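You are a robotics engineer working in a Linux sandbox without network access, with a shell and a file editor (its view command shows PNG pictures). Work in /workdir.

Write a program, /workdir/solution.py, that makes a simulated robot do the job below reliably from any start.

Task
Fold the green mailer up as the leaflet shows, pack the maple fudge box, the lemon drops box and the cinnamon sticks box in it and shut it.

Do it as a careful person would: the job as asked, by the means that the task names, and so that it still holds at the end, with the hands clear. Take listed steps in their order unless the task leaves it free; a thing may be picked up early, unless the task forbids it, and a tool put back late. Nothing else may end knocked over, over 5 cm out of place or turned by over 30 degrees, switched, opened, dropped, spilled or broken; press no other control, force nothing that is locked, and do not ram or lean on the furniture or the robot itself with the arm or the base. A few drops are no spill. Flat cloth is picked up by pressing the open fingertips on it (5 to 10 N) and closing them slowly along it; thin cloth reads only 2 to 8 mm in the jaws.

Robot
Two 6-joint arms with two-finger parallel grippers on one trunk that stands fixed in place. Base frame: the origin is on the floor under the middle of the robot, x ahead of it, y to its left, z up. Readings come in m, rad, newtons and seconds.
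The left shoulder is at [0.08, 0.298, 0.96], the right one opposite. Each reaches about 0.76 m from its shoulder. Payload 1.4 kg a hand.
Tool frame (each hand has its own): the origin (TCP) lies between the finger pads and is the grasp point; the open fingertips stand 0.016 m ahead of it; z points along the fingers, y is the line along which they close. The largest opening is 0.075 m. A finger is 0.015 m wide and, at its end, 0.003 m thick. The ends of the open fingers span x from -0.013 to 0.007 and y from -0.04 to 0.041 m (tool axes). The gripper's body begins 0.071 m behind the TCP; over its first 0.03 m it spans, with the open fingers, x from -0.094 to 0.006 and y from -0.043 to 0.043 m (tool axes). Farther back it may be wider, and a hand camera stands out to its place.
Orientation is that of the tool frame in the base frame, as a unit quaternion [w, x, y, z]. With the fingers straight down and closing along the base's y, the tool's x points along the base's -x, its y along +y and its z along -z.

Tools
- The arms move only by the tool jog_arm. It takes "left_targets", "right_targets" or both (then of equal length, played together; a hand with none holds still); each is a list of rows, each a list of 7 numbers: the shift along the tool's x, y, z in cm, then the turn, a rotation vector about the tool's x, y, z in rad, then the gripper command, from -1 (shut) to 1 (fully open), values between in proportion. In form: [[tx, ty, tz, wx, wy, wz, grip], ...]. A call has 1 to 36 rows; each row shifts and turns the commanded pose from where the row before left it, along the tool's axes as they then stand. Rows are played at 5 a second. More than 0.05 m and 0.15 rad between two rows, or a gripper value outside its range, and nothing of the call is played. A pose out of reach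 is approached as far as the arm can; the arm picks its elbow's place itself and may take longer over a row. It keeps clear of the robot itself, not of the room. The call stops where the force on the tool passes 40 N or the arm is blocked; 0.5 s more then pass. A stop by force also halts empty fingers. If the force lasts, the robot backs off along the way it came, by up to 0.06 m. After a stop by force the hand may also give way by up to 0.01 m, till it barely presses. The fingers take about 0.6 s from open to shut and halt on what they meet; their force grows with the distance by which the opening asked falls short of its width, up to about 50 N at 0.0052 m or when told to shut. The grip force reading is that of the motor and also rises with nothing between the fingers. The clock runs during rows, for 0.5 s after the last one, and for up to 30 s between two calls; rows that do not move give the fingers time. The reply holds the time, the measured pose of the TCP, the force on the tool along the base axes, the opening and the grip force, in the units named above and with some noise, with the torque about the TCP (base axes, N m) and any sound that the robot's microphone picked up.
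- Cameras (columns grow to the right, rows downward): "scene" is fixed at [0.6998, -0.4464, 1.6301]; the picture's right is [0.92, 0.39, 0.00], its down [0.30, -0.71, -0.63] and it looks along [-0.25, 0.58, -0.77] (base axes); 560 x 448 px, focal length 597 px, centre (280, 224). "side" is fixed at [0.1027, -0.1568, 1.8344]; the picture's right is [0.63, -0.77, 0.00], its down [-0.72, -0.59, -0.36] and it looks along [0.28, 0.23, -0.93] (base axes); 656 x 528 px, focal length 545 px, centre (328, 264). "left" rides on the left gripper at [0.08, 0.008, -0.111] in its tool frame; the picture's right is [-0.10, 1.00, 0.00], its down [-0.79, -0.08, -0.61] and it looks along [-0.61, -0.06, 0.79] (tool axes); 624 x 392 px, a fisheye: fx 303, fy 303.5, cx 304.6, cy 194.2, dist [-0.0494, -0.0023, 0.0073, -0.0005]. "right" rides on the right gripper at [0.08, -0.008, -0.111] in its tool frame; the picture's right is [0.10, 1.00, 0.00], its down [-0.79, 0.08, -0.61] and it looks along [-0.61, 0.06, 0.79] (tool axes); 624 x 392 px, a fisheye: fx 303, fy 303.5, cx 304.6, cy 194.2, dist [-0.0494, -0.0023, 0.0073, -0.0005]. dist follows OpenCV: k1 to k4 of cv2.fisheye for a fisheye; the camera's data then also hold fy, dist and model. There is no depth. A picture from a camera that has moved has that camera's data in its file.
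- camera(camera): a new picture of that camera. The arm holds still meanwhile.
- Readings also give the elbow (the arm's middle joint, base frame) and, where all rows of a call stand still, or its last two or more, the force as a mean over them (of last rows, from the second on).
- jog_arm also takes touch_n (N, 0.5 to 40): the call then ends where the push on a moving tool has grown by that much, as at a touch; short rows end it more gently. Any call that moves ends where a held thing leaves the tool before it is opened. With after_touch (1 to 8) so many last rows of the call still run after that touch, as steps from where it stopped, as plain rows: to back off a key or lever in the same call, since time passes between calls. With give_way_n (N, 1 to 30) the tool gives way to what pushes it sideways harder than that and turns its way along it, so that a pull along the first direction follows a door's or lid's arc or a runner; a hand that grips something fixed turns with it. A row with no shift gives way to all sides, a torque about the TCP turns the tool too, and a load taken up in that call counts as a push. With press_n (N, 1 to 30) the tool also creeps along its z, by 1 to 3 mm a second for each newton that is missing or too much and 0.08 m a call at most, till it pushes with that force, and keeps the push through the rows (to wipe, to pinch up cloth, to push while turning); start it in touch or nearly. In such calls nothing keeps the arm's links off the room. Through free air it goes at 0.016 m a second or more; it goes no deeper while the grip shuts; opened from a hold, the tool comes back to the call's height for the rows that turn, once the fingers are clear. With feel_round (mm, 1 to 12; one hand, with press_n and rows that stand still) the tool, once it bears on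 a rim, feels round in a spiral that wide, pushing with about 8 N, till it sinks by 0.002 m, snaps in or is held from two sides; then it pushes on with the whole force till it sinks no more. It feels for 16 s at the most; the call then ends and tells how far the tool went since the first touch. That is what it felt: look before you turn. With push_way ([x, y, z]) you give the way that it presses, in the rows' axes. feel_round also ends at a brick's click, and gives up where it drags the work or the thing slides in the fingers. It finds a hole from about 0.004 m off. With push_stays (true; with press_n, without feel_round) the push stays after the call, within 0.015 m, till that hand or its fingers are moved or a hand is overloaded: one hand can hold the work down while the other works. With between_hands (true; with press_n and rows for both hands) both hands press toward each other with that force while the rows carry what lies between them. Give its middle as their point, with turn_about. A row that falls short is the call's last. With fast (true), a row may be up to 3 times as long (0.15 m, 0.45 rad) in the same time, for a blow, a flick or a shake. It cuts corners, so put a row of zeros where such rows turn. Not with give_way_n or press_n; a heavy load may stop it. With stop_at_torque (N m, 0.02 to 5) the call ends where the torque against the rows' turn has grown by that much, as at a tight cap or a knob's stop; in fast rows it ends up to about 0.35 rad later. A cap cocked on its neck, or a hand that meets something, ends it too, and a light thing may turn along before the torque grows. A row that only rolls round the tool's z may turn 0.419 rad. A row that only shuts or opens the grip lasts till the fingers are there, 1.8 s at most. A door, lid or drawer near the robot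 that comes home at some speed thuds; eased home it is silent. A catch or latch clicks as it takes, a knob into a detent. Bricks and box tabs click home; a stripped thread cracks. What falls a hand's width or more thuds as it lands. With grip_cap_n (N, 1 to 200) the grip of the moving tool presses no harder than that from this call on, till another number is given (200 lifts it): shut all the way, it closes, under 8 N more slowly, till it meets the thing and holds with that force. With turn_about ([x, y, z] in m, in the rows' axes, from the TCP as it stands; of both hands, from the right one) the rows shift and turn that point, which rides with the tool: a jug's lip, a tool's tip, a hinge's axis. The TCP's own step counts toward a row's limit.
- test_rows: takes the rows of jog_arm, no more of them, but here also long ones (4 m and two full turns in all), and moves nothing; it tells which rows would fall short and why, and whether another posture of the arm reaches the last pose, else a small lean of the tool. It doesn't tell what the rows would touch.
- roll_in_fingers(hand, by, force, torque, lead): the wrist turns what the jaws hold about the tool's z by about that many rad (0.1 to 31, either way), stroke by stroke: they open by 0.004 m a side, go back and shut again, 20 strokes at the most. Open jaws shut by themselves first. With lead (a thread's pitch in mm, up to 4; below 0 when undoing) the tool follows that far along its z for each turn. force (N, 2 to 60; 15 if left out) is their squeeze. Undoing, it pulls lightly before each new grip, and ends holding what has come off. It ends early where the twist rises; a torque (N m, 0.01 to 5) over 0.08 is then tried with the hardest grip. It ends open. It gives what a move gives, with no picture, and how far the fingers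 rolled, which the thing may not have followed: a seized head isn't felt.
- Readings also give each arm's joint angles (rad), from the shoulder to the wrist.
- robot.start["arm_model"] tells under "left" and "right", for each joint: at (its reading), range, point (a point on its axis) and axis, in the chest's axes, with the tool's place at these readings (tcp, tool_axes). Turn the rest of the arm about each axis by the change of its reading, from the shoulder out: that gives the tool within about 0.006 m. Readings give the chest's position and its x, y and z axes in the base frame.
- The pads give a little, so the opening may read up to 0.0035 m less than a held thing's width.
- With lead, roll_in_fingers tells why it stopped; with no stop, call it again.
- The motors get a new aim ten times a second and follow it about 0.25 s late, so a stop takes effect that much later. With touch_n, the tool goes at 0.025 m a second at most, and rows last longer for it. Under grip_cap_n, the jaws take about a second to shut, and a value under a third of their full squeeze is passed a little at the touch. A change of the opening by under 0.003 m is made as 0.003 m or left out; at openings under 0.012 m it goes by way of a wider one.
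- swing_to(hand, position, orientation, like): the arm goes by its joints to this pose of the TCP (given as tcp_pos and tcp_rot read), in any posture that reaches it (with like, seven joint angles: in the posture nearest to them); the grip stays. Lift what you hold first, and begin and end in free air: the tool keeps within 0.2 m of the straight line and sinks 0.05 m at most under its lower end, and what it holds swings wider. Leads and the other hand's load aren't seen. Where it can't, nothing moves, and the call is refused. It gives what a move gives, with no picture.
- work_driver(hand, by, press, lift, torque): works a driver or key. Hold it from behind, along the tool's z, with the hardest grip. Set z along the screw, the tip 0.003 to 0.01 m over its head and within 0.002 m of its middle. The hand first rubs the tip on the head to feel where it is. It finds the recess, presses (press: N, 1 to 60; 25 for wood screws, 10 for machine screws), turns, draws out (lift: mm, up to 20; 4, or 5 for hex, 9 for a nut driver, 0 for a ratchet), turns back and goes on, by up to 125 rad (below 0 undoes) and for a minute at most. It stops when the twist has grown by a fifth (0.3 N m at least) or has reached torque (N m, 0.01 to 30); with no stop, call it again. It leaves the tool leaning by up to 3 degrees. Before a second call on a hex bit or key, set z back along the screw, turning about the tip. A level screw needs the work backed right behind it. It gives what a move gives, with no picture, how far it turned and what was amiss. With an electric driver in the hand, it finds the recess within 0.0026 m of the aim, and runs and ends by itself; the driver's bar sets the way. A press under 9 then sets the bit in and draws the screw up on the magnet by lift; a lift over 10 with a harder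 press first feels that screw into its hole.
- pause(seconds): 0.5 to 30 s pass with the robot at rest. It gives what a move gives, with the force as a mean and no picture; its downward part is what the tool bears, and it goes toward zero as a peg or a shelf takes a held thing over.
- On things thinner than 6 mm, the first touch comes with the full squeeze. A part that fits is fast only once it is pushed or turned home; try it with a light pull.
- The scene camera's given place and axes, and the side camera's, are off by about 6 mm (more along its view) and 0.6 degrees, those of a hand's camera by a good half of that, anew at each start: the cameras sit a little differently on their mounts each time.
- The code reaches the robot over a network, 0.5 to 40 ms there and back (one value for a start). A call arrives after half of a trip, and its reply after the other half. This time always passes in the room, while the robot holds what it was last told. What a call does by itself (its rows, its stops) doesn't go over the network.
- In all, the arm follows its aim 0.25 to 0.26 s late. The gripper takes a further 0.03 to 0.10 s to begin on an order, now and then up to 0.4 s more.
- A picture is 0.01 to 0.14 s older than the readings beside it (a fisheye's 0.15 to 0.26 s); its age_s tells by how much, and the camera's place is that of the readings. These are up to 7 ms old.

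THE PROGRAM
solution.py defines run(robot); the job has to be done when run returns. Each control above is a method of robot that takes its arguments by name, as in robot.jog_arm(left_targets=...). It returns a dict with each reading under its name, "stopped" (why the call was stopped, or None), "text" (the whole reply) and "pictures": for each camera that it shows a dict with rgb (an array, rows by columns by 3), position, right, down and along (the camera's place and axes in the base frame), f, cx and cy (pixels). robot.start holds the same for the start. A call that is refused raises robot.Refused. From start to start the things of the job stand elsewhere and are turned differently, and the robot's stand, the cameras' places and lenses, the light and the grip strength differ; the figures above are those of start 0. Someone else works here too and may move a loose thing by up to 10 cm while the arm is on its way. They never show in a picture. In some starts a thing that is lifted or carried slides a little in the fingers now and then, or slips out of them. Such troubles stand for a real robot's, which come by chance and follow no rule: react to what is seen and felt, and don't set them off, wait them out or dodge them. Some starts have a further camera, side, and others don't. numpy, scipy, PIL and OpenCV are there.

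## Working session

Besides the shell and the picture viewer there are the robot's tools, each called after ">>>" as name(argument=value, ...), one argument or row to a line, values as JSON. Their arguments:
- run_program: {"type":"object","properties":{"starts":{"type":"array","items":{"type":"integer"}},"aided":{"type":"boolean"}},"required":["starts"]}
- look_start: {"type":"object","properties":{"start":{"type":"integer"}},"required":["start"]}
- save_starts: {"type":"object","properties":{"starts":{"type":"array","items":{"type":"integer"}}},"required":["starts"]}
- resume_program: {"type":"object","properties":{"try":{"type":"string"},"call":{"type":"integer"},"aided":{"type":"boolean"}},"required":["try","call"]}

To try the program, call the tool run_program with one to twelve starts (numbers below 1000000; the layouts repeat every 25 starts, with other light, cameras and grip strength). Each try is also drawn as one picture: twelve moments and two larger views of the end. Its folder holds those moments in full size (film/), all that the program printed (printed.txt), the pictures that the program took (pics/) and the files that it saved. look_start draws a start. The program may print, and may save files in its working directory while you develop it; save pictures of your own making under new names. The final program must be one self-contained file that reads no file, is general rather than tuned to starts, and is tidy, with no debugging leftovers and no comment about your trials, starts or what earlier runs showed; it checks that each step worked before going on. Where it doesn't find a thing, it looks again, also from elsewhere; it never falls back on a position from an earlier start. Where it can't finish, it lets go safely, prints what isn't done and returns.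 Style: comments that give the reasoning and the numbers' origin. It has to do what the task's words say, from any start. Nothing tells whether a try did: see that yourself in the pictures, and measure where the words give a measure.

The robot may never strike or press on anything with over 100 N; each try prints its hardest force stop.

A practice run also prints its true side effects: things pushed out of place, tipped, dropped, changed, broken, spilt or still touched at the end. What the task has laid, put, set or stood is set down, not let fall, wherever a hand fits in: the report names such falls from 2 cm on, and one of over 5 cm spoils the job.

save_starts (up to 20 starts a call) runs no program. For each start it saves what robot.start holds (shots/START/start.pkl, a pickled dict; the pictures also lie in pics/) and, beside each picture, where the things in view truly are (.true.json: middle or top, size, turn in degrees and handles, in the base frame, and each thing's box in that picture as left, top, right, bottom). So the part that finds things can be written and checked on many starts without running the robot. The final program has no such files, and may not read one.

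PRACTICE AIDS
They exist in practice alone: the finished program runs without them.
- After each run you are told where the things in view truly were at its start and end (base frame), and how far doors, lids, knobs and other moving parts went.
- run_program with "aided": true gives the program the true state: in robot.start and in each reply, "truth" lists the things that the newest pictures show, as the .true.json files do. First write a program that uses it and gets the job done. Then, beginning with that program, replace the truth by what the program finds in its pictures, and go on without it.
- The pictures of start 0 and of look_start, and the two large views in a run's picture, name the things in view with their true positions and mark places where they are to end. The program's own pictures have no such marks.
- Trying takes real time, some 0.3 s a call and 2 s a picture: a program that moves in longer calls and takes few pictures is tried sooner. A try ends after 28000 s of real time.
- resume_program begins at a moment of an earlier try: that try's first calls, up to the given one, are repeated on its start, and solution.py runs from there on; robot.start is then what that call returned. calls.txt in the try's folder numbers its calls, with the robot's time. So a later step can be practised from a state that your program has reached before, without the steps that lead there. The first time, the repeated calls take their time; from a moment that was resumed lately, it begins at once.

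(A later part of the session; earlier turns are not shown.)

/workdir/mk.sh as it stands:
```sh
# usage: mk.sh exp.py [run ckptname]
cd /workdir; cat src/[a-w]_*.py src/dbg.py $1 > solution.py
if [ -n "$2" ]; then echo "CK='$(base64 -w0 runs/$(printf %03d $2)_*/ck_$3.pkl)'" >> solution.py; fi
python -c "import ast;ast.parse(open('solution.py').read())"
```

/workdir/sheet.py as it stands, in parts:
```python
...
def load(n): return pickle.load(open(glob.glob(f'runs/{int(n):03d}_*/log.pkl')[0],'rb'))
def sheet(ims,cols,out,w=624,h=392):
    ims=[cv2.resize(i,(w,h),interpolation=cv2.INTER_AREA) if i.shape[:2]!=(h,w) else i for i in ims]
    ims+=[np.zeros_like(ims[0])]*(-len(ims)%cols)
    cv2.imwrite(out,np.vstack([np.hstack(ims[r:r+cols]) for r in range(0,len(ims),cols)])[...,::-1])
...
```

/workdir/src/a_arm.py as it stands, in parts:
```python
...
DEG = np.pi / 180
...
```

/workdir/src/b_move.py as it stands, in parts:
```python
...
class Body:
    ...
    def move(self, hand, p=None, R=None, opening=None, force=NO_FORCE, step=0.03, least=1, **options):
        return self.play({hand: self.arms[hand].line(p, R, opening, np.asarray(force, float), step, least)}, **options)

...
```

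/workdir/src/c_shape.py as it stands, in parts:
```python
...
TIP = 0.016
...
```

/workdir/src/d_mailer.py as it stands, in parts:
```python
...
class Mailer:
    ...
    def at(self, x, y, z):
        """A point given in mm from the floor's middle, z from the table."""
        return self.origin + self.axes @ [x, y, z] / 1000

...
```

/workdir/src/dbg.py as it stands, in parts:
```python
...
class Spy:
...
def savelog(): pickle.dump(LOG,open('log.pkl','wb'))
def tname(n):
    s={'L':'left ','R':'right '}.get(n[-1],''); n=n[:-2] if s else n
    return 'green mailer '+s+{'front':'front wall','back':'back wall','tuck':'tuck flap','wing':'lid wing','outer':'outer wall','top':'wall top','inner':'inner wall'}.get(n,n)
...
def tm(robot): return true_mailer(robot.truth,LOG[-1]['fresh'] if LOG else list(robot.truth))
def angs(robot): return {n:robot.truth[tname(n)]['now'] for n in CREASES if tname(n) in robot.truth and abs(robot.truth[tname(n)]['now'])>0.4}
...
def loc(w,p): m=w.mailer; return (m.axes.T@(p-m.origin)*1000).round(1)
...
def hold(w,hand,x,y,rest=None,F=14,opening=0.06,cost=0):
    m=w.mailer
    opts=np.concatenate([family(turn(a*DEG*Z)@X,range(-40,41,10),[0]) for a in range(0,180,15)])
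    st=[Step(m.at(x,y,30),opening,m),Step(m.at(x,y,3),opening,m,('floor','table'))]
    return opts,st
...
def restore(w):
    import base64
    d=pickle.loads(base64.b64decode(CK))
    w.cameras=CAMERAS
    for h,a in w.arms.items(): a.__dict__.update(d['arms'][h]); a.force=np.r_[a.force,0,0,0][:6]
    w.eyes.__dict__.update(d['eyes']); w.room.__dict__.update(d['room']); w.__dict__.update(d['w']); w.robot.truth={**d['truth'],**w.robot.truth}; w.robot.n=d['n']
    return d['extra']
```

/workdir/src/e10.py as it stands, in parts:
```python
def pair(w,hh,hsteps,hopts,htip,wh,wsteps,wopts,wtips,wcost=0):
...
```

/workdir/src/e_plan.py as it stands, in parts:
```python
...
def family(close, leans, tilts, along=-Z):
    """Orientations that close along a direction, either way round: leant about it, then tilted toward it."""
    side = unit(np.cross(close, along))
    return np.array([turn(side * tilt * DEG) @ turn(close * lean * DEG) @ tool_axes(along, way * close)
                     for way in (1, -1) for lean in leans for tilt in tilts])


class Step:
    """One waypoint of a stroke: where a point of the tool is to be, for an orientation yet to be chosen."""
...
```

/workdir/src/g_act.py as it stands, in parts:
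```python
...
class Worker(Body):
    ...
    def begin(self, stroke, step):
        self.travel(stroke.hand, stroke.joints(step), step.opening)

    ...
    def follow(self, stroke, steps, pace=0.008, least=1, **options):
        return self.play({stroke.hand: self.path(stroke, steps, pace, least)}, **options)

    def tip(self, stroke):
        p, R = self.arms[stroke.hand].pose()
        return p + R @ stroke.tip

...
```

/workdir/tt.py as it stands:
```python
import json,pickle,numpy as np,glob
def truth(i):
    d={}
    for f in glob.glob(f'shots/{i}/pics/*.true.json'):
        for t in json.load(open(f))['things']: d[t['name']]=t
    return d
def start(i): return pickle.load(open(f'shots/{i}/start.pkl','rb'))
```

>>> resume_program(
  try="017_start4",
  call=42,
  aided=true,
)

```text
start 4: the program ran to its end; ended at 228 s after 46 calls; force stops 0; side effects: gift mailer is still touched; picture: runs/018_start4/film.png
truly, at the start (base frame, m): green mailer middle [0.417, -0.141, 0.751], turned -80.0 degrees; maple fudge box middle [0.342, -0.53, 0.774], turned -90.0 degrees; green mailer inside top [0.421, -0.141, 0.753], turned -80.0 degrees; lemon drops box middle [0.43, -0.53, 0.774], turned -90.0 degrees; cinnamon sticks box middle [0.518, -0.53, 0.774], turned -90.0 degrees; green mailer left front ear middle [0.308, -0.043, 0.751], turned to -0.0 degrees (shut 90.0, open 0.0); green mailer right front ear middle [0.347, -0.27, 0.751], turned to -0.0 degrees (shut 90.0, open 0.0); green mailer left wall top middle [0.388, 0.024, 0.751], turned to 0.0 degrees (shut 90.0, open 0.0); green mailer left outer wall middle [0.395, -0.014, 0.751], turned to -0.0 degrees (shut 90.0, open 0.0); green mailer left inner wall middle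 [0.382, 0.062, 0.751], turned to 0.0 degrees (shut 90.0, open 0.0); green mailer front wall middle [0.327, -0.157, 0.751], turned to 0.0 degrees (shut 90.0, open 0.0); green mailer right outer wall middle [0.439, -0.268, 0.751], turned to -0.0 degrees (shut 90.0, open 0.0); green mailer right wall top middle [0.446, -0.307, 0.751], turned to 0.0 degrees (shut 90.0, open 0.0); green mailer right inner wall middle [0.452, -0.344, 0.751], turned to 0.0 degrees (shut 90.0, open 0.0); green mailer left back ear middle [0.487, -0.012, 0.751], turned to 0.0 degrees (shut 90.0, open 0.0); green mailer back wall middle [0.508, -0.126, 0.751], turned to -0.0 degrees (shut 90.0, open 0.0)
truly, at the end (base frame, m): green mailer middle [0.414, -0.142, 0.751], turned -79.0 degrees; maple fudge box middle [0.342, -0.53, 0.774], turned -90.0 degrees; green mailer inside top [0.418, -0.141, 0.753], turned -79.0 degrees; lemon drops box middle [0.43, -0.53, 0.774], turned -90.0 degrees; cinnamon sticks box middle [0.518, -0.53, 0.774], turned -90.0 degrees; green mailer left outer wall middle [0.39, -0.015, 0.752], turned to 0.0 degrees (shut 90.0, open 0.0); green mailer left front ear middle [0.304, -0.046, 0.752], turned to 0.1 degrees (shut 90.0, open 0.0); green mailer left wall top middle [0.383, 0.023, 0.752], turned to -0.0 degrees (shut 90.0, open 0.0); green mailer left back ear middle [0.482, -0.012, 0.752], turned to 0.0 degrees (shut 90.0, open 0.0); green mailer right wall top middle [0.438, -0.271, 0.816], turned to 1.4 degrees (shut 90.0, open 0.0); green mailer front wall middle [0.324, -0.159, 0.752], turned to 0.0 degrees (shut 90.0, open 0.0); green mailer right outer wall middle [0.434, -0.252, 0.782], turned to 59.1 degrees (shut 90.0, open 0.0); green mailer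 right inner wall middle [0.439, -0.279, 0.853], turned to 18.6 degrees (shut 90.0, open 0.0); green mailer back wall middle [0.504, -0.125, 0.752], turned to 0.0 degrees (shut 90.0, open 0.0); green mailer left inner wall middle [0.376, 0.06, 0.752], turned to -0.0 degrees (shut 90.0, open 0.0); green mailer right front ear middle [0.346, -0.272, 0.752], turned to 0.0 degrees (shut 90.0, open 0.0)
truly, parts that move: green mailer left front ear turns from 90 (shut) to 0 (open) degrees: -0 at the start, -0 to 0.1 on the way, 0.1 at the end; green mailer right front ear turns from 90 (shut) to 0 (open) degrees: -0 at the start, -0 to -0 on the way, 0 at the end; green mailer left wall top turns from 90 (shut) to 0 (open) degrees: 0 at the start, 0 to 0 on the way, -0 at the end; green mailer left outer wall turns from 90 (shut) to 0 (open) degrees: -0 at the start, -0 to 0.2 on the way, 0 at the end; green mailer left inner wall turns from 90 (shut) to 0 (open) degrees: 0 at the start, 0 to 0 on the way, -0 at the end; green mailer front wall turns from 90 (shut) to 0 (open) degrees: 0 at the start, 0 to 8.3 on the way, 0 at the end; green mailer right outer wall turns from 90 (shut) to 0 (open) degrees: -0 at the start, -0.1 to 120.3 on the way, 59.1 at the end; green mailer right wall top turns from 90 (shut) to 0 (open) degrees: 0 at the start, -1.2 to 8.2 on the way, 1.4 at the end
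pinch inner R right 0.0009740608440873325 [-0.04   0.    -0.999]
over [170.4  -0.3  12.3] [169.7   0.    3. ] [ 0.     0.002 -0.001]
touch [170.3   0.7   5.3] [-0.4 -2.2  4.8]
down [170.9   0.5   3.3] [-0.7  0.1 19.3]
shut [168.8   0.2   3.6] 0.065 9.3
5 [173.2   0.6   3.8] 4.4 0.065 {'top R': -0.6, 'inner R': 5.8}
10 [173.    0.3   3.9] 9.3 0.065 {'inner R': 10.4}
15 [172.5   0.3   4.1] 13.9 0.0648 {'inner R': 14.4}
20 [171.5   0.4   4. ] 19.0 0.0648 {'top R': 0.6, 'inner R': 19.5}
30 [170.4  -0.1   3.1] 28.6 0.0648 {'top R': 0.8, 'inner R': 29.2}
45 [169.1   2.4   2.1] 43.2 0.0646 {'top R': 0.7, 'inner R': 44.0}
rel {'top R': -1.2, 'inner R': 16.4}
off {'top R': -1.2, 'inner R': 16.4}
{'top R': -1.2, 'inner R': 16.4}
CKPT inner call 60
pair 0.010947868080363217 0.016561479220299147 [ 0.341  0.03  -0.94 ] [-0.664  0.342 -0.664]
30 [199.   -1.4  56.7] [ 4.6 -4.8 -3.4] {'outer R': 13.5, 'top R': 7.6, 'inner R': 30.7} -> {'top R': 2.2, 'inner R': 21.3}
50 [175.7  -1.5  85.6] [ 4.5 -6.7 -2.8] {'outer R': 29.7, 'top R': 8.2, 'inner R': 31.8} -> {'outer R': 10.7, 'top R': 1.3, 'inner R': 18.4}
70 [138.9  -0.7 109.2] [ 4.7 -5.4 -1.8] {'outer R': 53.8, 'top R': 7.2, 'inner R': 29.5} -> {'outer R': 23.0, 'top R': 1.3, 'inner R': 18.4}
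90 [ 96.7   1.9 118.5] [ 5.4 -3.3 -0.7] {'outer R': 78.0, 'top R': 5.1, 'inner R': 25.1} -> {'outer R': 42.4, 'top R': 1.4, 'inner R': 18.5}
90 [ 95.2  -1.4 118.3] [ 5.4 -3.6 -1. ] {'outer R': 80.9, 'top R': 3.0, 'inner R': 21.1} -> {'outer R': 44.4, 'top R': 1.4, 'inner R': 18.5}
110 [ 53.4  -3.1 111.1] [ 5.9 -2.7 -1.1] {'outer R': 102.5, 'top R': 3.3, 'inner R': 21.6} -> {'outer R': 49.5, 'top R': 1.4, 'inner R': 18.6}
130 [22.7 -2.6 95.2] [ 1.  -8.5  8.6] {'outer R': 120.3, 'top R': 3.2, 'inner R': 18.9} -> {'outer R': 59.1, 'top R': 1.4, 'inner R': 18.7}
{'outer R': 59.1, 'top R': 1.4, 'inner R': 18.6}
```

View /workdir/runs/018_start4/film.png

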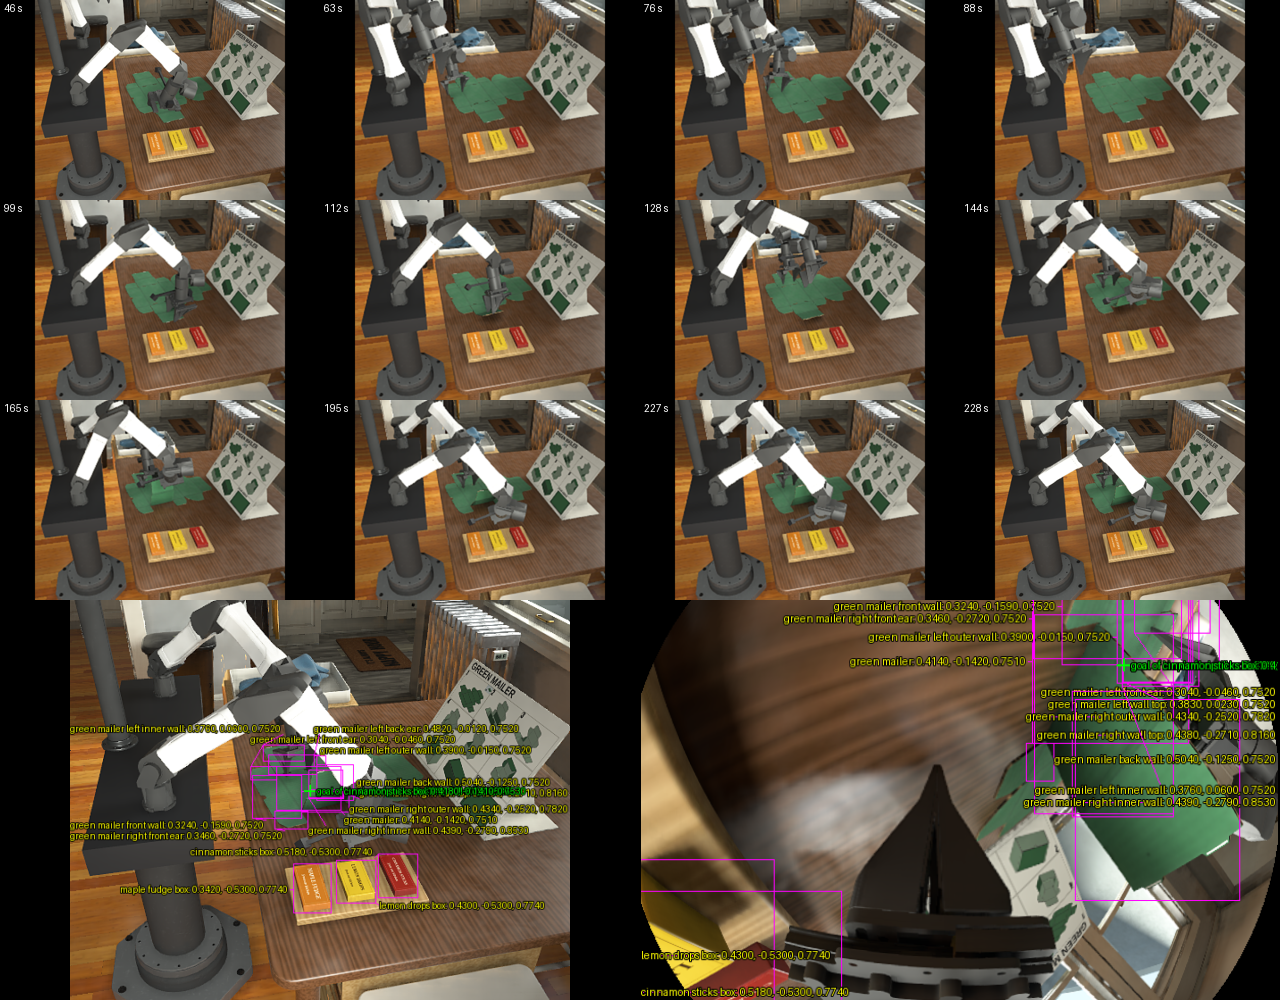

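```bash
cd /workdir && cat sheet.py lib.py && ls runs/018_start4 runs/018_start4/* | head -60 && python - <<'E'
import json
import glob
t=json.load(open(sorted(glob.glob('shots/4/pics/*scene*.true.json'))[0]))
for x in (t if isinstance(t,list) else t.get('things',t)):
    print(x)
E
```

```text
import pickle,sys,numpy as np,cv2,glob
def load(n): return pickle.load(open(glob.glob(f'runs/{int(n):03d}_*/log.pkl')[0],'rb'))
def sheet(ims,cols,out,w=624,h=392):
    ims=[cv2.resize(i,(w,h),interpolation=cv2.INTER_AREA) if i.shape[:2]!=(h,w) else i for i in ims]
    ims+=[np.zeros_like(ims[0])]*(-len(ims)%cols)
    cv2.imwrite(out,np.vstack([np.hstack(ims[r:r+cols]) for r in range(0,len(ims),cols)])[...,::-1])
if __name__=='__main__':
    L=[l for l in load(sys.argv[1]) if l['pic'] is not None]; print([(k,l['kw']['camera']) for k,l in enumerate(L)])
    idx=list(map(int,sys.argv[2:])) or range(len(L))
    sheet([cv2.putText(L[i]['pic']['rgb'].copy(),f"{i}:{L[i]['n']}",(4,20),0,0.6,(255,255,0),2) for i in idx],3 if len(idx)>4 else 2,'v/s.png')
import glob as _g
for _f in sorted(_g.glob('/workdir/src/[a-w]_*.py'))+['/workdir/src/dbg.py']: exec(compile(open(_f).read(),_f,'exec'))
from tt import truth,start
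from sheet import load,sheet
def overlay(view,M,k=2):
    im=cv2.resize(view.data['rgb'],None,fx=k,fy=k,interpolation=cv2.INTER_CUBIC); e=Edges(view,M)
    for u,f in zip(e.pixels,e.free): cv2.circle(im,(int((u[0]+.5)*k),int((u[1]+.5)*k)),1,(255,0,255) if f else (255,255,0),-1)
    return im
runs/018_start4/calls.txt
runs/018_start4/ck_inner.pkl
runs/018_start4/film.png
runs/018_start4/log.pkl
runs/018_start4/printed.txt
runs/018_start4/solution.py

runs/018_start4:
calls.txt
ck_inner.pkl
film
film.png
log.pkl
pics
printed.txt
solution.py

runs/018_start4/film:
00_46s.png
01_63s.png
02_76s.png
03_88s.png
04_99s.png
05_112s.png
06_128s.png
07_144s.png
08_165s.png
09_195s.png
10_227s.png
11_228s.png

runs/018_start4/pics:
057_side.json
057_side.png
061_right.json
061_right.png
114_right.json
114_right.png
115_left.json
115_left.png
116_scene.json
116_scene.png
117_side.json
117_side.png
{'name': 'green mailer', 'centre': [0.417, -0.141, 0.751], 'size': [0.186, 0.113, 0.003], 'yaw': -80.0, 'tilt': 0, 'foot_top_z': [0.75, 0.753], 'box': [233, 186, 308, 236]}
{'name': 'maple fudge box', 'centre': [0.342, -0.53, 0.774], 'size': [0.115, 0.052, 0.016], 'yaw': -90.0, 'tilt': 0, 'foot_top_z': [0.766, 0.782], 'box': [250, 295, 292, 350]}
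{'name': 'green mailer inside', 'top': [0.421, -0.141, 0.753], 'size': [0.142, 0.086], 'yaw': -80.0}
{'name': 'lemon drops box', 'centre': [0.43, -0.53, 0.774], 'size': [0.1, 0.054, 0.016], 'yaw': -90.0, 'tilt': 0, 'foot_top_z': [0.766, 0.782], 'box': [298, 291, 342, 339]}
{'name': 'cinnamon sticks box', 'centre': [0.518, -0.53, 0.774], 'size': [0.108, 0.045, 0.016], 'yaw': -90.0, 'tilt': 0, 'foot_top_z': [0.766, 0.782], 'box': [345, 284, 389, 333]}
{'name': 'green mailer left front ear', 'centre': [0.308, -0.043, 0.751], 'handles': [[0.309, -0.024, 0.751]], 'moves': 'turns', 'axis': [0.99, 0.17, 0.0], 'pivot': [0.31, -0.068, 0.751], 'now': -0.0, 'shut_open': [90.0, 0.0], 'box': [204, 185, 232, 201]}
{'name': 'green mailer right front ear', 'centre': [0.347, -0.27, 0.751], 'handles': [[0.354, -0.288, 0.751]], 'moves': 'turns', 'axis': [-0.99, -0.17, 0.0], 'pivot': [0.341, -0.246, 0.751], 'now': -0.0, 'shut_open': [90.0, 0.0], 'box': [230, 236, 266, 255]}
{'name': 'green mailer left wall top', 'centre': [0.388, 0.024, 0.751], 'moves': 'turns', 'axis': [0.99, 0.17, 0.0], 'pivot': [0.389, 0.021, 0.751], 'now': 0.0, 'shut_open': [90.0, 0.0], 'box': [225, 171, 266, 180]}
{'name': 'green mailer left outer wall', 'centre': [0.395, -0.014, 0.751], 'moves': 'turns', 'axis': [0.99, 0.17, 0.0], 'pivot': [0.401, -0.049, 0.751], 'now': -0.0, 'shut_open': [90.0, 0.0], 'box': [224, 172, 277, 195]}
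{'name': 'green mailer left inner wall', 'centre': [0.382, 0.062, 0.751], 'handles': [[0.377, 0.089, 0.751]], 'moves': 'turns', 'axis': [0.99, 0.17, 0.0], 'pivot': [0.388, 0.027, 0.751], 'now': 0.0, 'shut_open': [90.0, 0.0], 'box': [221, 160, 264, 179]}
{'name': 'green mailer front wall', 'centre': [0.327, -0.157, 0.751], 'moves': 'turns', 'axis': [-0.17, 0.99, 0.0], 'pivot': [0.361, -0.151, 0.751], 'now': 0.0, 'shut_open': [90.0, 0.0], 'box': [205, 195, 260, 243]}
{'name': 'green mailer right outer wall', 'centre': [0.439, -0.268, 0.751], 'moves': 'turns', 'axis': [-0.99, -0.17, 0.0], 'pivot': [0.433, -0.233, 0.751], 'now': -0.0, 'shut_open': [90.0, 0.0], 'box': [260, 225, 323, 256]}
{'name': 'green mailer right wall top', 'centre': [0.446, -0.307, 0.751], 'moves': 'turns', 'axis': [-0.99, -0.17, 0.0], 'pivot': [0.445, -0.303, 0.751], 'now': 0.0, 'shut_open': [90.0, 0.0], 'box': [274, 243, 322, 257]}
{'name': 'green mailer right inner wall', 'centre': [0.452, -0.344, 0.751], 'handles': [[0.457, -0.371, 0.751]], 'moves': 'turns', 'axis': [-0.99, -0.17, 0.0], 'pivot': [0.446, -0.31, 0.751], 'now': 0.0, 'shut_open': [90.0, 0.0], 'box': [275, 245, 335, 276]}
{'name': 'green mailer left back ear', 'centre': [0.487, -0.012, 0.751], 'handles': [[0.48, 0.006, 0.751]], 'moves': 'turns', 'axis': [0.99, 0.17, 0.0], 'pivot': [0.493, -0.037, 0.751], 'now': 0.0, 'shut_open': [90.0, 0.0], 'box': [272, 172, 303, 186]}
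{'name': 'green mailer back wall', 'centre': [0.508, -0.126, 0.751], 'moves': 'turns', 'axis': [0.17, -0.99, 0.0], 'pivot': [0.473, -0.132, 0.751], 'now': -0.0, 'shut_open': [90.0, 0.0], 'box': [278, 181, 337, 225]}
```

```bash
cd /workdir && sed -n 55,66p runs/018_start4/calls.txt | cut -c1-150; cat > src/e11_body.txt <<'E'
def run(robot):
    robot=Spy(robot); w=Worker(robot)
    try:
        restore(w); m=w.mailer
        w.move('right',w.arms['right'].wanted[0]+0.06*Z)
        hopts,hst=hold(w,'left',-80,0)
        n=-m.axes@X; opts=family(n,range(-30,31,10),(-45,45)); opts=opts[opts[:,:,2]@n>0]
        def arc(a,r=None):
            r=r or np.interp(a,[0,60,90],[120,120,66])
            return Step(m.at(93.3+r*np.cos(a*DEG),0,1.5+r*np.sin(a*DEG)),0,None,('table',))
        H,S=pair(w,'left',hst,hopts,TIP*Z,'right',[arc(3,160),arc(3),arc(60),arc(100),arc(130)],opts,TIP*Z)
        w.begin(H,hst[0]); w.follow(H,hst[1:2]); w.follow(H,[Step(w.tip(H)-0.002*Z,0.06,m,(),-16*Z)],least=4)
        w.begin(S,Step(m.at(260,0,40),0,m)); w.follow(S,[arc(3,165),arc(3)]); w.follow(S,[arc(a) for a in range(10,41,10)],0.015)
        for top,t in ((110,0),(110,2),(110,4),(110,10),(110,25),(125,10),(140,0),(140,10),(160,10)):
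            w.follow(S,[arc(a) for a in range(40,top+1,5)],0.015); a1=angs(robot); P=loc(w,w.tip(S)); L=w.arms['right'].load
            if t: robot.pause(seconds=t)
            a2=angs(robot)
            w.follow(S,[arc(a) for a in range(top,25,-10)],0.02); print(top,t,P,L,a1['outer R'],a2['outer R'],'->',angs(robot),loc(w,tm(robot).origin))
        robot.pause(seconds=30); print(angs(robot))
    finally: savelog()
E
cat src/e_common.txt src/e11_body.txt > src/e11.py; sh mk.sh src/e11.py 18 inner
```

```text
55 110.7 s jog_arm
56 111.9 s jog_arm
57 113.0 s jog_arm
58 114.1 s jog_arm
59 116.5 s jog_arm
60 120.0 s pause
61 120.9 s jog_arm
62 128.4 s jog_arm
63 129.7 s jog_arm
64 131.1 s jog_arm
65 135.5 s jog_arm
66 138.0 s jog_arm
```

>>> resume_program(
  try="018_start4",
  call=60,
  aided=true,
)

```text
start 4: the program crashed; ended at 129 s after 2 calls; force stops 0; side effects: none; picture: runs/019_start4/film.png
truly, at the start (base frame, m): green mailer middle [0.417, -0.141, 0.751], turned -80.0 degrees; maple fudge box middle [0.342, -0.53, 0.774], turned -90.0 degrees; green mailer inside top [0.421, -0.141, 0.753], turned -80.0 degrees; lemon drops box middle [0.43, -0.53, 0.774], turned -90.0 degrees; cinnamon sticks box middle [0.518, -0.53, 0.774], turned -90.0 degrees; green mailer left front ear middle [0.308, -0.043, 0.751], turned to -0.0 degrees (shut 90.0, open 0.0); green mailer right front ear middle [0.347, -0.27, 0.751], turned to -0.0 degrees (shut 90.0, open 0.0); green mailer left wall top middle [0.388, 0.024, 0.751], turned to 0.0 degrees (shut 90.0, open 0.0); green mailer left outer wall middle [0.395, -0.014, 0.751], turned to -0.0 degrees (shut 90.0, open 0.0); green mailer left inner wall middle [0.382, 0.062,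 0.751], turned to 0.0 degrees (shut 90.0, open 0.0); green mailer front wall middle [0.327, -0.157, 0.751], turned to 0.0 degrees (shut 90.0, open 0.0); green mailer right outer wall middle [0.439, -0.268, 0.751], turned to -0.0 degrees (shut 90.0, open 0.0); green mailer right wall top middle [0.446, -0.307, 0.751], turned to 0.0 degrees (shut 90.0, open 0.0); green mailer right inner wall middle [0.452, -0.344, 0.751], turned to 0.0 degrees (shut 90.0, open 0.0); green mailer left back ear middle [0.487, -0.012, 0.751], turned to 0.0 degrees (shut 90.0, open 0.0); green mailer back wall middle [0.508, -0.126, 0.751], turned to -0.0 degrees (shut 90.0, open 0.0)
truly, at the end (base frame, m): green mailer middle [0.413, -0.143, 0.752], turned -80.0 degrees; maple fudge box middle [0.342, -0.53, 0.774], turned -90.0 degrees; green mailer inside top [0.417, -0.142, 0.753], turned -80.0 degrees; lemon drops box middle [0.43, -0.53, 0.774], turned -90.0 degrees; cinnamon sticks box middle [0.518, -0.53, 0.774], turned -90.0 degrees; green mailer left outer wall middle [0.391, -0.016, 0.752], turned to 0.0 degrees (shut 90.0, open 0.0); green mailer left wall top middle [0.384, 0.023, 0.752], turned to -0.0 degrees (shut 90.0, open 0.0); green mailer left back ear middle [0.483, -0.014, 0.752], turned to 0.0 degrees (shut 90.0, open 0.0); green mailer left front ear middle [0.304, -0.045, 0.752], turned to 0.1 degrees (shut 90.0, open 0.0); green mailer left inner wall middle [0.378, 0.06, 0.752], turned to -0.0 degrees (shut 90.0, open 0.0); green mailer front wall middle [0.323, -0.159, 0.752], turned to 0.1 degrees (shut 90.0, open 0.0); green mailer back wall middle [0.504, -0.127, 0.752], turned to -0.0 degrees (shut 90.0, open 0.0); green mailer right inner wall middle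 [0.448, -0.345, 0.761], turned to 16.4 degrees (shut 90.0, open 0.0); green mailer right wall top middle [0.442, -0.308, 0.752], turned to -1.2 degrees (shut 90.0, open 0.0); green mailer right outer wall middle [0.435, -0.27, 0.752], turned to 0.1 degrees (shut 90.0, open 0.0); green mailer right back ear middle [0.522, -0.241, 0.752], turned to 0.0 degrees (shut 90.0, open 0.0)
truly, parts that move: green mailer left front ear turns from 90 (shut) to 0 (open) degrees: -0 at the start, -0 to 0.1 on the way, 0.1 at the end; green mailer right front ear turns from 90 (shut) to 0 (open) degrees: -0 at the start, -0 to -0 on the way, 0 at the end; green mailer left wall top turns from 90 (shut) to 0 (open) degrees: 0 at the start, 0 to 0 on the way, -0 at the end; green mailer left outer wall turns from 90 (shut) to 0 (open) degrees: -0 at the start, -0 to -0 on the way, 0 at the end; green mailer left inner wall turns from 90 (shut) to 0 (open) degrees: 0 at the start, 0 to 0 on the way, -0 at the end; green mailer front wall turns from 90 (shut) to 0 (open) degrees: 0 at the start, 0 to 0.1 on the way, 0.1 at the end; green mailer right outer wall turns from 90 (shut) to 0 (open) degrees: -0 at the start, -0.1 to 0.1 on the way, 0.1 at the end; green mailer right wall top turns from 90 (shut) to 0 (open) degrees: 0 at the start, -1.2 to 0.8 on the way, -1.2 at the end
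pair 0.004296222641503476 0.016561479220299147 [ 0.173  0.015 -0.985] [-0.664  0.342 -0.664]
Stopped: stopped in row 29 (right hand): the arm was blocked; the commanded pose is now the measured one
Traceback (most recent call last):
  File "solution.py", line 1022, in run
    w.begin(H,hst[0]); w.follow(H,hst[1:2]); w.follow(H,[Step(w.tip(H)-0.002*Z,0.06,m,(),-16*Z)],least=4)
    ~~~~~~~^^^^^^^^^^
  File "solution.py", line 846, in begin
    self.travel(stroke.hand, stroke.joints(step), step.opening)
    ~~~~~~~~~~~^^^^^^^^^^^^^^^^^^^^^^^^^^^^^^^^^^^^^^^^^^^^^^^^
  File "solution.py", line 832, in travel
    raise Failed(f'the {hand} arm was stopped on its way')
<run_path>.Failed: the left arm was stopped on its way
```

```bash
cd /workdir && sed -i "s|w.move('right',w.arms\['right'\].wanted\[0\]+0.06\*Z)|w.move('right',w.arms['right'].wanted[0]+0.06*Z); w.park('right')|; s/hold(w,'left',-80,0)/hold(w,'left',-72,0)/" src/e11_body.txt; cat src/e_common.txt src/e11_body.txt > src/e11.py; sh mk.sh src/e11.py 18 inner
```

```text
(no output)
```

>>> resume_program(
  try="018_start4",
  call=60,
  aided=true,
)

```text
start 4: the program ran to its end; ended at 322 s after 34 calls; force stops 0; side effects: gift mailer is still touched; picture: runs/020_start4/film.png
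truly, at the start (base frame, m): green mailer middle [0.417, -0.141, 0.751], turned -80.0 degrees; maple fudge box middle [0.342, -0.53, 0.774], turned -90.0 degrees; green mailer inside top [0.421, -0.141, 0.753], turned -80.0 degrees; lemon drops box middle [0.43, -0.53, 0.774], turned -90.0 degrees; cinnamon sticks box middle [0.518, -0.53, 0.774], turned -90.0 degrees; green mailer left front ear middle [0.308, -0.043, 0.751], turned to -0.0 degrees (shut 90.0, open 0.0); green mailer right front ear middle [0.347, -0.27, 0.751], turned to -0.0 degrees (shut 90.0, open 0.0); green mailer left wall top middle [0.388, 0.024, 0.751], turned to 0.0 degrees (shut 90.0, open 0.0); green mailer left outer wall middle [0.395, -0.014, 0.751], turned to -0.0 degrees (shut 90.0, open 0.0); green mailer left inner wall middle [0.382, 0.062, 0.751], turned to 0.0 degrees (shut 90.0, open 0.0); green mailer front wall middle [0.327, -0.157, 0.751], turned to 0.0 degrees (shut 90.0, open 0.0); green mailer right outer wall middle [0.439, -0.268, 0.751], turned to -0.0 degrees (shut 90.0, open 0.0); green mailer right wall top middle [0.446, -0.307, 0.751], turned to 0.0 degrees (shut 90.0, open 0.0); green mailer right inner wall middle [0.452, -0.344, 0.751], turned to 0.0 degrees (shut 90.0, open 0.0); green mailer left back ear middle [0.487, -0.012, 0.751], turned to 0.0 degrees (shut 90.0, open 0.0); green mailer back wall middle [0.508, -0.126, 0.751], turned to -0.0 degrees (shut 90.0, open 0.0)
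truly, at the end (base frame, m): green mailer middle [0.414, -0.14, 0.751], turned -79.0 degrees; maple fudge box middle [0.342, -0.53, 0.774], turned -90.0 degrees; green mailer inside top [0.418, -0.139, 0.753], turned -79.0 degrees; lemon drops box middle [0.43, -0.53, 0.774], turned -90.0 degrees; cinnamon sticks box middle [0.518, -0.53, 0.774], turned -90.0 degrees; green mailer left outer wall middle [0.389, -0.013, 0.752], turned to 0.0 degrees (shut 90.0, open 0.0); green mailer left front ear middle [0.303, -0.044, 0.752], turned to 0.1 degrees (shut 90.0, open 0.0); green mailer left wall top middle [0.382, 0.025, 0.752], turned to -0.0 degrees (shut 90.0, open 0.0); green mailer left back ear middle [0.481, -0.01, 0.752], turned to 0.1 degrees (shut 90.0, open 0.0); green mailer front wall middle [0.324, -0.157, 0.751], turned to 0.0 degrees (shut 90.0, open 0.0); green mailer right wall top middle [0.433, -0.24, 0.826], turned to -1.1 degrees (shut 90.0, open 0.0); green mailer right inner wall middle [0.434, -0.247, 0.863], turned to -4.0 degrees (shut 90.0, open 0.0); green mailer back wall middle [0.504, -0.122, 0.752], turned to -0.0 degrees (shut 90.0, open 0.0); green mailer right outer wall middle [0.432, -0.235, 0.787], turned to 83.7 degrees (shut 90.0, open 0.0); green mailer left inner wall middle [0.375, 0.063, 0.752], turned to -0.0 degrees (shut 90.0, open 0.0); green mailer right front ear middle [0.346, -0.27, 0.752], turned to 0.0 degrees (shut 90.0, open 0.0)
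truly, parts that move: green mailer left front ear turns from 90 (shut) to 0 (open) degrees: -0 at the start, -0 to 0.1 on the way, 0.1 at the end; green mailer right front ear turns from 90 (shut) to 0 (open) degrees: -0 at the start, -0 to -0 on the way, 0 at the end; green mailer left wall top turns from 90 (shut) to 0 (open) degrees: 0 at the start, 0 to 0 on the way, -0 at the end; green mailer left outer wall turns from 90 (shut) to 0 (open) degrees: -0 at the start, -0 to 0.1 on the way, 0 at the end; green mailer left inner wall turns from 90 (shut) to 0 (open) degrees: 0 at the start, 0 to 0 on the way, -0 at the end; green mailer front wall turns from 90 (shut) to 0 (open) degrees: 0 at the start, 0 to 0.1 on the way, 0 at the end; green mailer right outer wall turns from 90 (shut) to 0 (open) degrees: -0 at the start, -0 to 141.8 on the way, 83.7 at the end; green mailer right wall top turns from 90 (shut) to 0 (open) degrees: 0 at the start, -13 to 8.9 on the way, -1.1 at the end
pair 0.010990217110083177 0.016561479220299147 [ 0.173  0.015 -0.985] [-0.664  0.342 -0.664]
110 0 [75.   0.3 59.4] [ 5.2 -4.1 -2.6] 108.4 108.4 -> {'outer R': 51.4, 'top R': 0.6, 'inner R': 17.6} [0. 0. 0.]
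110 2 [75.  -0.2 59.2] [ 4.2 -3.8 -2.4] 108.3 108.4 -> {'outer R': 58.6, 'inner R': 17.6} [0. 0. 0.]
110 4 [74.3  0.7 59.1] [ 5.2 -3.7 -1.9] 109.3 109.6 -> {'outer R': 61.9, 'inner R': 17.4} [-1.   0.2  0. ]
110 10 [74.8 -0.2 60.3] [ 5.7 -2.8 -2.3] 108.2 108.9 -> {'outer R': 61.9, 'inner R': 17.3} [-1.   0.2  0. ]
110 25 [73.9 -0.2 60.6] [ 5.6 -3.7 -2.1] 108.7 109.8 -> {'outer R': 62.6, 'inner R': 17.2} [-1.   0.2  0. ]
125 10 [59.8 -0.8 52.9] [ 3.7 -4.4  0.6] 124.6 125.1 -> {'outer R': 72.5, 'top R': -0.9, 'inner R': 13.6} [-1.   0.2  0. ]
140 0 [51.3 -1.4 43.7] [ 0.5 -5.8  4.2] 136.5 136.5 -> {'outer R': 75.1, 'top R': -1.1, 'inner R': -2.4} [-1.   0.2  0. ]
140 10 [51.2 -2.2 44.6] [-2.2 -4.4  5.6] 135.8 137.1 -> {'outer R': 80.3, 'top R': -1.1, 'inner R': -2.4} [-1.   0.2  0. ]
160 10 [45.7 -1.6 39.6] [ -4.2 -11.3  16.4] 141.8 141.8 -> {'outer R': 83.7, 'top R': -1.1, 'inner R': -4.0} [-2.8  1.5  0. ]
{'outer R': 83.7, 'top R': -1.1, 'inner R': -4.0}
```

```bash
cd /workdir
cat map.py; python - <<'E'
from tt import truth
for i in range(25):
    t={x['name']:x for x in (truth(i) if isinstance(truth(i),list) else truth(i).values())}
    m=t['green mailer']; l=t.get('lemon drops box')
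    print(i,m['centre'][:2],m['yaw'],[ (t[n]['centre'][:2],t[n]['yaw']) for n in t if n.endswith('box')], [n for n in t if 'green' not in n and 'box' not in n])
E
```

```text
from tt import *; from cam import *
import sys
ims=[]
for i in range(25):
    s=start(i); res=0.004
    a=[ortho(s['pictures'][c],(0,0),0,(0,1.0),(-0.62,0.78),res,0.75) for c in ('scene','side')]
    im=np.where((a[1].sum(-1)>0)[...,None],a[1],a[0])
    im=np.ascontiguousarray(im)
    for x,y in ((0.06,0.3),(0.06,-0.3),(0.38,0.15)): cv2.circle(im,(int(x/res),int((0.78-y)/res)),3,(255,0,255),-1)
    im=np.ascontiguousarray(np.rot90(im)); cv2.putText(im,str(i),(3,18),0,0.6,(255,255,0),2); ims.append(im)
g=np.vstack([np.hstack(ims[r*5:r*5+5]) for r in range(5)]); cv2.imwrite('v/map.png',g[...,::-1]); print(g.shape)
0 [0.325, 0.269] -36.0 [([0.546, -0.062], -45.0), ([0.608, 0.0], -45.0), ([0.67, 0.062], -45.0)] []
1 [0.329, 0.19] -35.0 [([0.546, -0.133], -45.0), ([0.608, -0.071], -45.0), ([0.67, -0.008], -45.0)] []
2 [0.242, 0.212] -25.0 [([0.44, -0.098], -45.0), ([0.502, -0.035], -45.0), ([0.564, 0.027], -45.0)] []
3 [0.318, 0.235] -44.0 [([0.511, -0.098], -45.0), ([0.573, -0.035], -45.0), ([0.635, 0.027], -45.0)] []
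4 [0.417, -0.141] -80.0 [([0.342, -0.53], -90.0), ([0.43, -0.53], -90.0), ([0.518, -0.53], -90.0)] []
5 [0.312, 0.151] -65.0 [([0.51, -0.168], -45.0), ([0.573, -0.106], -45.0), ([0.635, -0.044], -45.0)] []
6 [0.353, 0.23] -42.0 [([0.581, -0.098], -45.0), ([0.643, -0.035], -45.0), ([0.706, 0.027], -45.0)] []
7 [0.385, 0.273] -49.0 [([0.581, -0.027], -45.0), ([0.643, 0.035], -45.0), ([0.706, 0.097], -45.0)] []
8 [0.401, 0.186] -44.0 [([0.581, -0.098], -45.0), ([0.643, -0.035], -45.0), ([0.706, 0.027], -45.0)] []
9 [0.317, 0.04] -82.0 [([0.242, -0.38], -90.0), ([0.33, -0.38], -90.0), ([0.418, -0.38], -90.0)] ['presents board']
10 [0.303, 0.209] -48.0 [([0.546, -0.133], -45.0), ([0.608, -0.071], -45.0), ([0.67, -0.009], -45.0)] []
11 [0.431, -0.176] -81.0 [([0.342, -0.53], -90.0), ([0.43, -0.53], -90.0), ([0.518, -0.53], -90.0)] ['presents board']
12 [0.345, 0.248] -46.0 [([0.581, -0.098], -45.0), ([0.643, -0.035], -45.0), ([0.706, 0.027], -45.0)] []
13 [0.28, 0.19] -17.0 [([0.475, -0.133], -45.0), ([0.537, -0.071], -45.0), ([0.6, -0.009], -45.0)] []
14 [0.319, 0.226] -78.0 [([0.546, -0.133], -45.0), ([0.608, -0.071], -45.0), ([0.67, -0.008], -45.0)] []
15 [0.323, 0.206] -7.0 [([0.511, -0.098], -45.0), ([0.573, -0.035], -45.0), ([0.635, 0.027], -45.0)] []
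16 [0.317, 0.299] -65.0 [([0.546, -0.062], -45.0), ([0.608, 0.0], -45.0), ([0.67, 0.062], -45.0)] []
17 [0.339, 0.254] -68.0 [([0.581, -0.098], -45.0), ([0.643, -0.035], -45.0), ([0.706, 0.027], -45.0)] []
18 [0.288, 0.154] -52.0 [([0.511, -0.168], -45.0), ([0.573, -0.106], -45.0), ([0.635, -0.044], -45.0)] []
19 [0.283, 0.173] -41.0 [([0.475, -0.133], -45.0), ([0.537, -0.071], -45.0), ([0.6, -0.009], -45.0)] []
20 [0.322, 0.164] -16.0 [([0.51, -0.168], -45.0), ([0.573, -0.106], -45.0), ([0.635, -0.044], -45.0)] []
21 [0.309, 0.282] -40.0 [([0.546, -0.062], -45.0), ([0.608, 0.0], -45.0), ([0.67, 0.062], -45.0)] []
22 [0.337, 0.199] -20.0 [([0.546, -0.133], -45.0), ([0.608, -0.071], -45.0), ([0.67, -0.009], -45.0)] []
23 [0.388, 0.165] -69.0 [([0.546, -0.133], -45.0), ([0.608, -0.071], -45.0), ([0.67, -0.009], -45.0)] []
24 [0.355, 0.204] -64.0 [([0.546, -0.133], -45.0), ([0.608, -0.071], -45.0), ([0.67, -0.009], -45.0)] []
```

View /workdir/v/map.png

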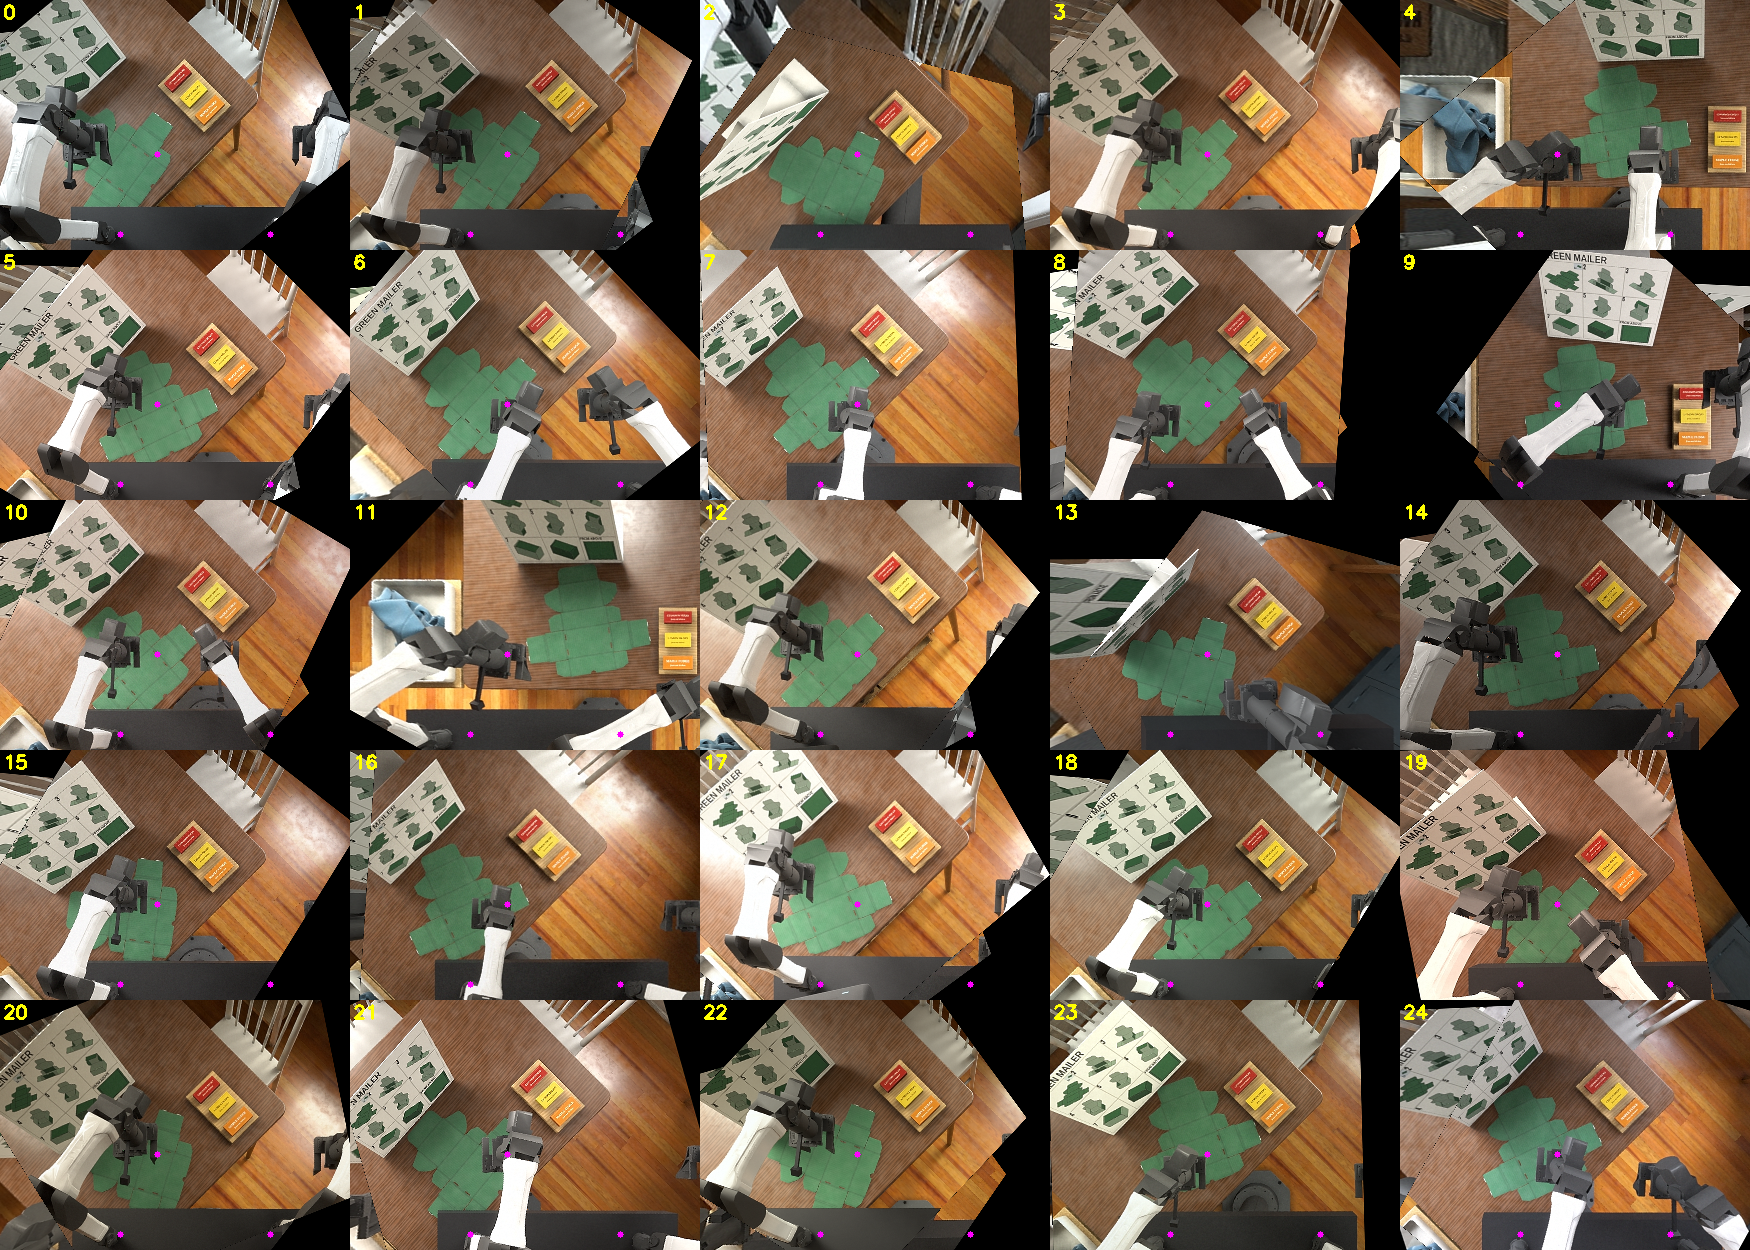

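```bash
cd /workdir && python - <<'E'
from lib import *
for r in (18,20):
  L=load(r)
  for l in L:
    t=l['truth']
    g=lambda n:(t[tname(n)]['now'] if tname(n) in l['fresh'] else None)
    if l['call']!='camera' and (r==20 or l['n']<66): print(r,l['n'],l['call'],l['r']['clock'],g('outer R'),g('top R'),g('inner R'))
E
tail -c 1500 runs/020_start4/printed.txt | head -c 600
```

```text
18 43 jog_arm 92.5 0.0 -0.0 -0.0
18 44 pause 93.5 0.0 -0.0 -0.0
18 46 jog_arm 94.7 0.0 -0.0 -0.0
18 47 jog_arm 95.7 0.0 -0.0 -0.0
18 48 jog_arm 96.6 0.0 -0.0 -0.0
18 49 jog_arm 98.1 -0.0 -0.0 0.1
18 50 jog_arm 99.5 -0.1 -0.4 0.6
18 51 jog_arm 106.2 -0.0 -0.4 0.5
18 52 jog_arm 107.3 -0.1 -0.6 5.8
18 53 jog_arm 108.5 -0.1 -0.3 10.4
18 54 jog_arm 109.6 -0.1 0.4 14.4
18 55 jog_arm 110.7 -0.1 0.6 19.5
18 56 jog_arm 111.9 -0.1 0.8 29.2
18 57 jog_arm 113.0 -0.1 0.7 44.0
18 58 jog_arm 114.1 0.0 -1.2 16.4
18 59 jog_arm 116.5 0.1 -1.2 16.4
18 60 pause 120.0 0.1 -1.2 16.4
18 61 jog_arm 120.9 0.1 -1.2 16.4
18 62 jog_arm 128.4 0.1 -1.2 16.4
18 63 jog_arm 129.7 0.1 -1.2 16.4
18 64 jog_arm 131.1 0.1 -1.2 16.4
18 65 jog_arm 135.5 0.1 -1.2 16.4
20 61 jog_arm 120.9 0.1 -1.2 16.4
20 62 jog_arm 125.5 None -1.2 16.4
20 63 jog_arm 132.9 0.1 None None
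20 64 jog_arm 134.2 0.1 None None
20 65 jog_arm 135.6 0.1 None None
20 66 jog_arm 140.5 0.1 -1.2 16.4
20 67 jog_arm 143.0 -0.0 1.4 19.2
20 68 jog_arm 144.9 20.5 8.9 32.9
20 69 jog_arm 148.5 108.4 0.7 17.9
20 70 jog_arm 152.0 51.4 0.6 17.6
20 71 jog_arm 155.8 108.3 0.4 17.8
20 72 pause 158.3 108.4 0.4 17.8
20 73 jog_arm 161.9 58.6 0.4 17.6
20 74 jog_arm 165.7 109.3 0.3 17.5
20 75 pause 170.2 109.6 0.3 17.5
20 76 jog_arm 173.7 61.9 0.3 17.4
20 77 jog_arm 177.4 108.2 0.1 17.3
20 78 pause 188.0 108.9 0.1 17.3
20 79 jog_arm 191.5 61.9 0.1 17.3
20 80 jog_arm 195.2 108.7 0.2 17.2
20 81 pause 220.8 109.8 0.2 17.2
20 82 jog_arm 224.3 62.6 0.2 17.2
20 83 jog_arm 228.6 124.6 -5.2 6.0
20 84 pause 239.2 125.1 -5.6 5.3
20 85 jog_arm 242.7 72.5 -0.9 13.6
20 86 jog_arm 247.4 136.5 -9.1 -16.7
20 87 jog_arm 251.6 75.1 -1.1 -2.4
20 88 jog_arm 256.5 135.8 -8.6 -15.8
20 89 pause 267.0 137.1 -9.6 -17.7
20 90 jog_arm 271.2 80.3 -1.1 -2.4
20 91 jog_arm 276.9 141.8 -13.0 -24.8
20 92 pause 287.4 141.8 -13.0 -24.8
20 93 jog_arm 292.0 83.7 -1.1 -4.0
20 94 pause 322.5 83.7 -1.1 -4.0
pair 0.010990217110083177 0.016561479220299147 [ 0.173  0.015 -0.985] [-0.664  0.342 -0.664]
110 0 [75.   0.3 59.4] [ 5.2 -4.1 -2.6] 108.4 108.4 -> {'outer R': 51.4, 'top R': 0.6, 'inner R': 17.6} [0. 0. 0.]
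110 2 [75.  -0.2 59.2] [ 4.2 -3.8 -2.4] 108.3 108.4 -> {'outer R': 58.6, 'inner R': 17.6} [0. 0. 0.]
110 4 [74.3  0.7 59.1] [ 5.2 -3.7 -1.9] 109.3 109.6 -> {'outer R': 61.9, 'inner R': 17.4} [-1.   0.2  0. ]
110 10 [74.8 -0.2 60.3] [ 5.7 -2.8 -2.3] 108.2 108.9 -> {'outer R': 61.9, 'inner R': 17.3} [-1.   0.2  0. ]
110 25 [73.9 -0.2 60.6] [ 5.6 -3.7 -2.1] 108.7 109.8 -> {'outer R': 62.6, 'i
```

```bash
cd /workdir
python - <<'E'
from lib import *
ims=[]
for i in (8,4):
    s=start(i)
    for c in ('scene','side'):
        ims.append(cv2.resize(s['pictures'][c]['rgb'],(984,792),interpolation=cv2.INTER_CUBIC))
sheet(ims,2,'v/s.png',984,792)
E
```

```text
(no output)
```

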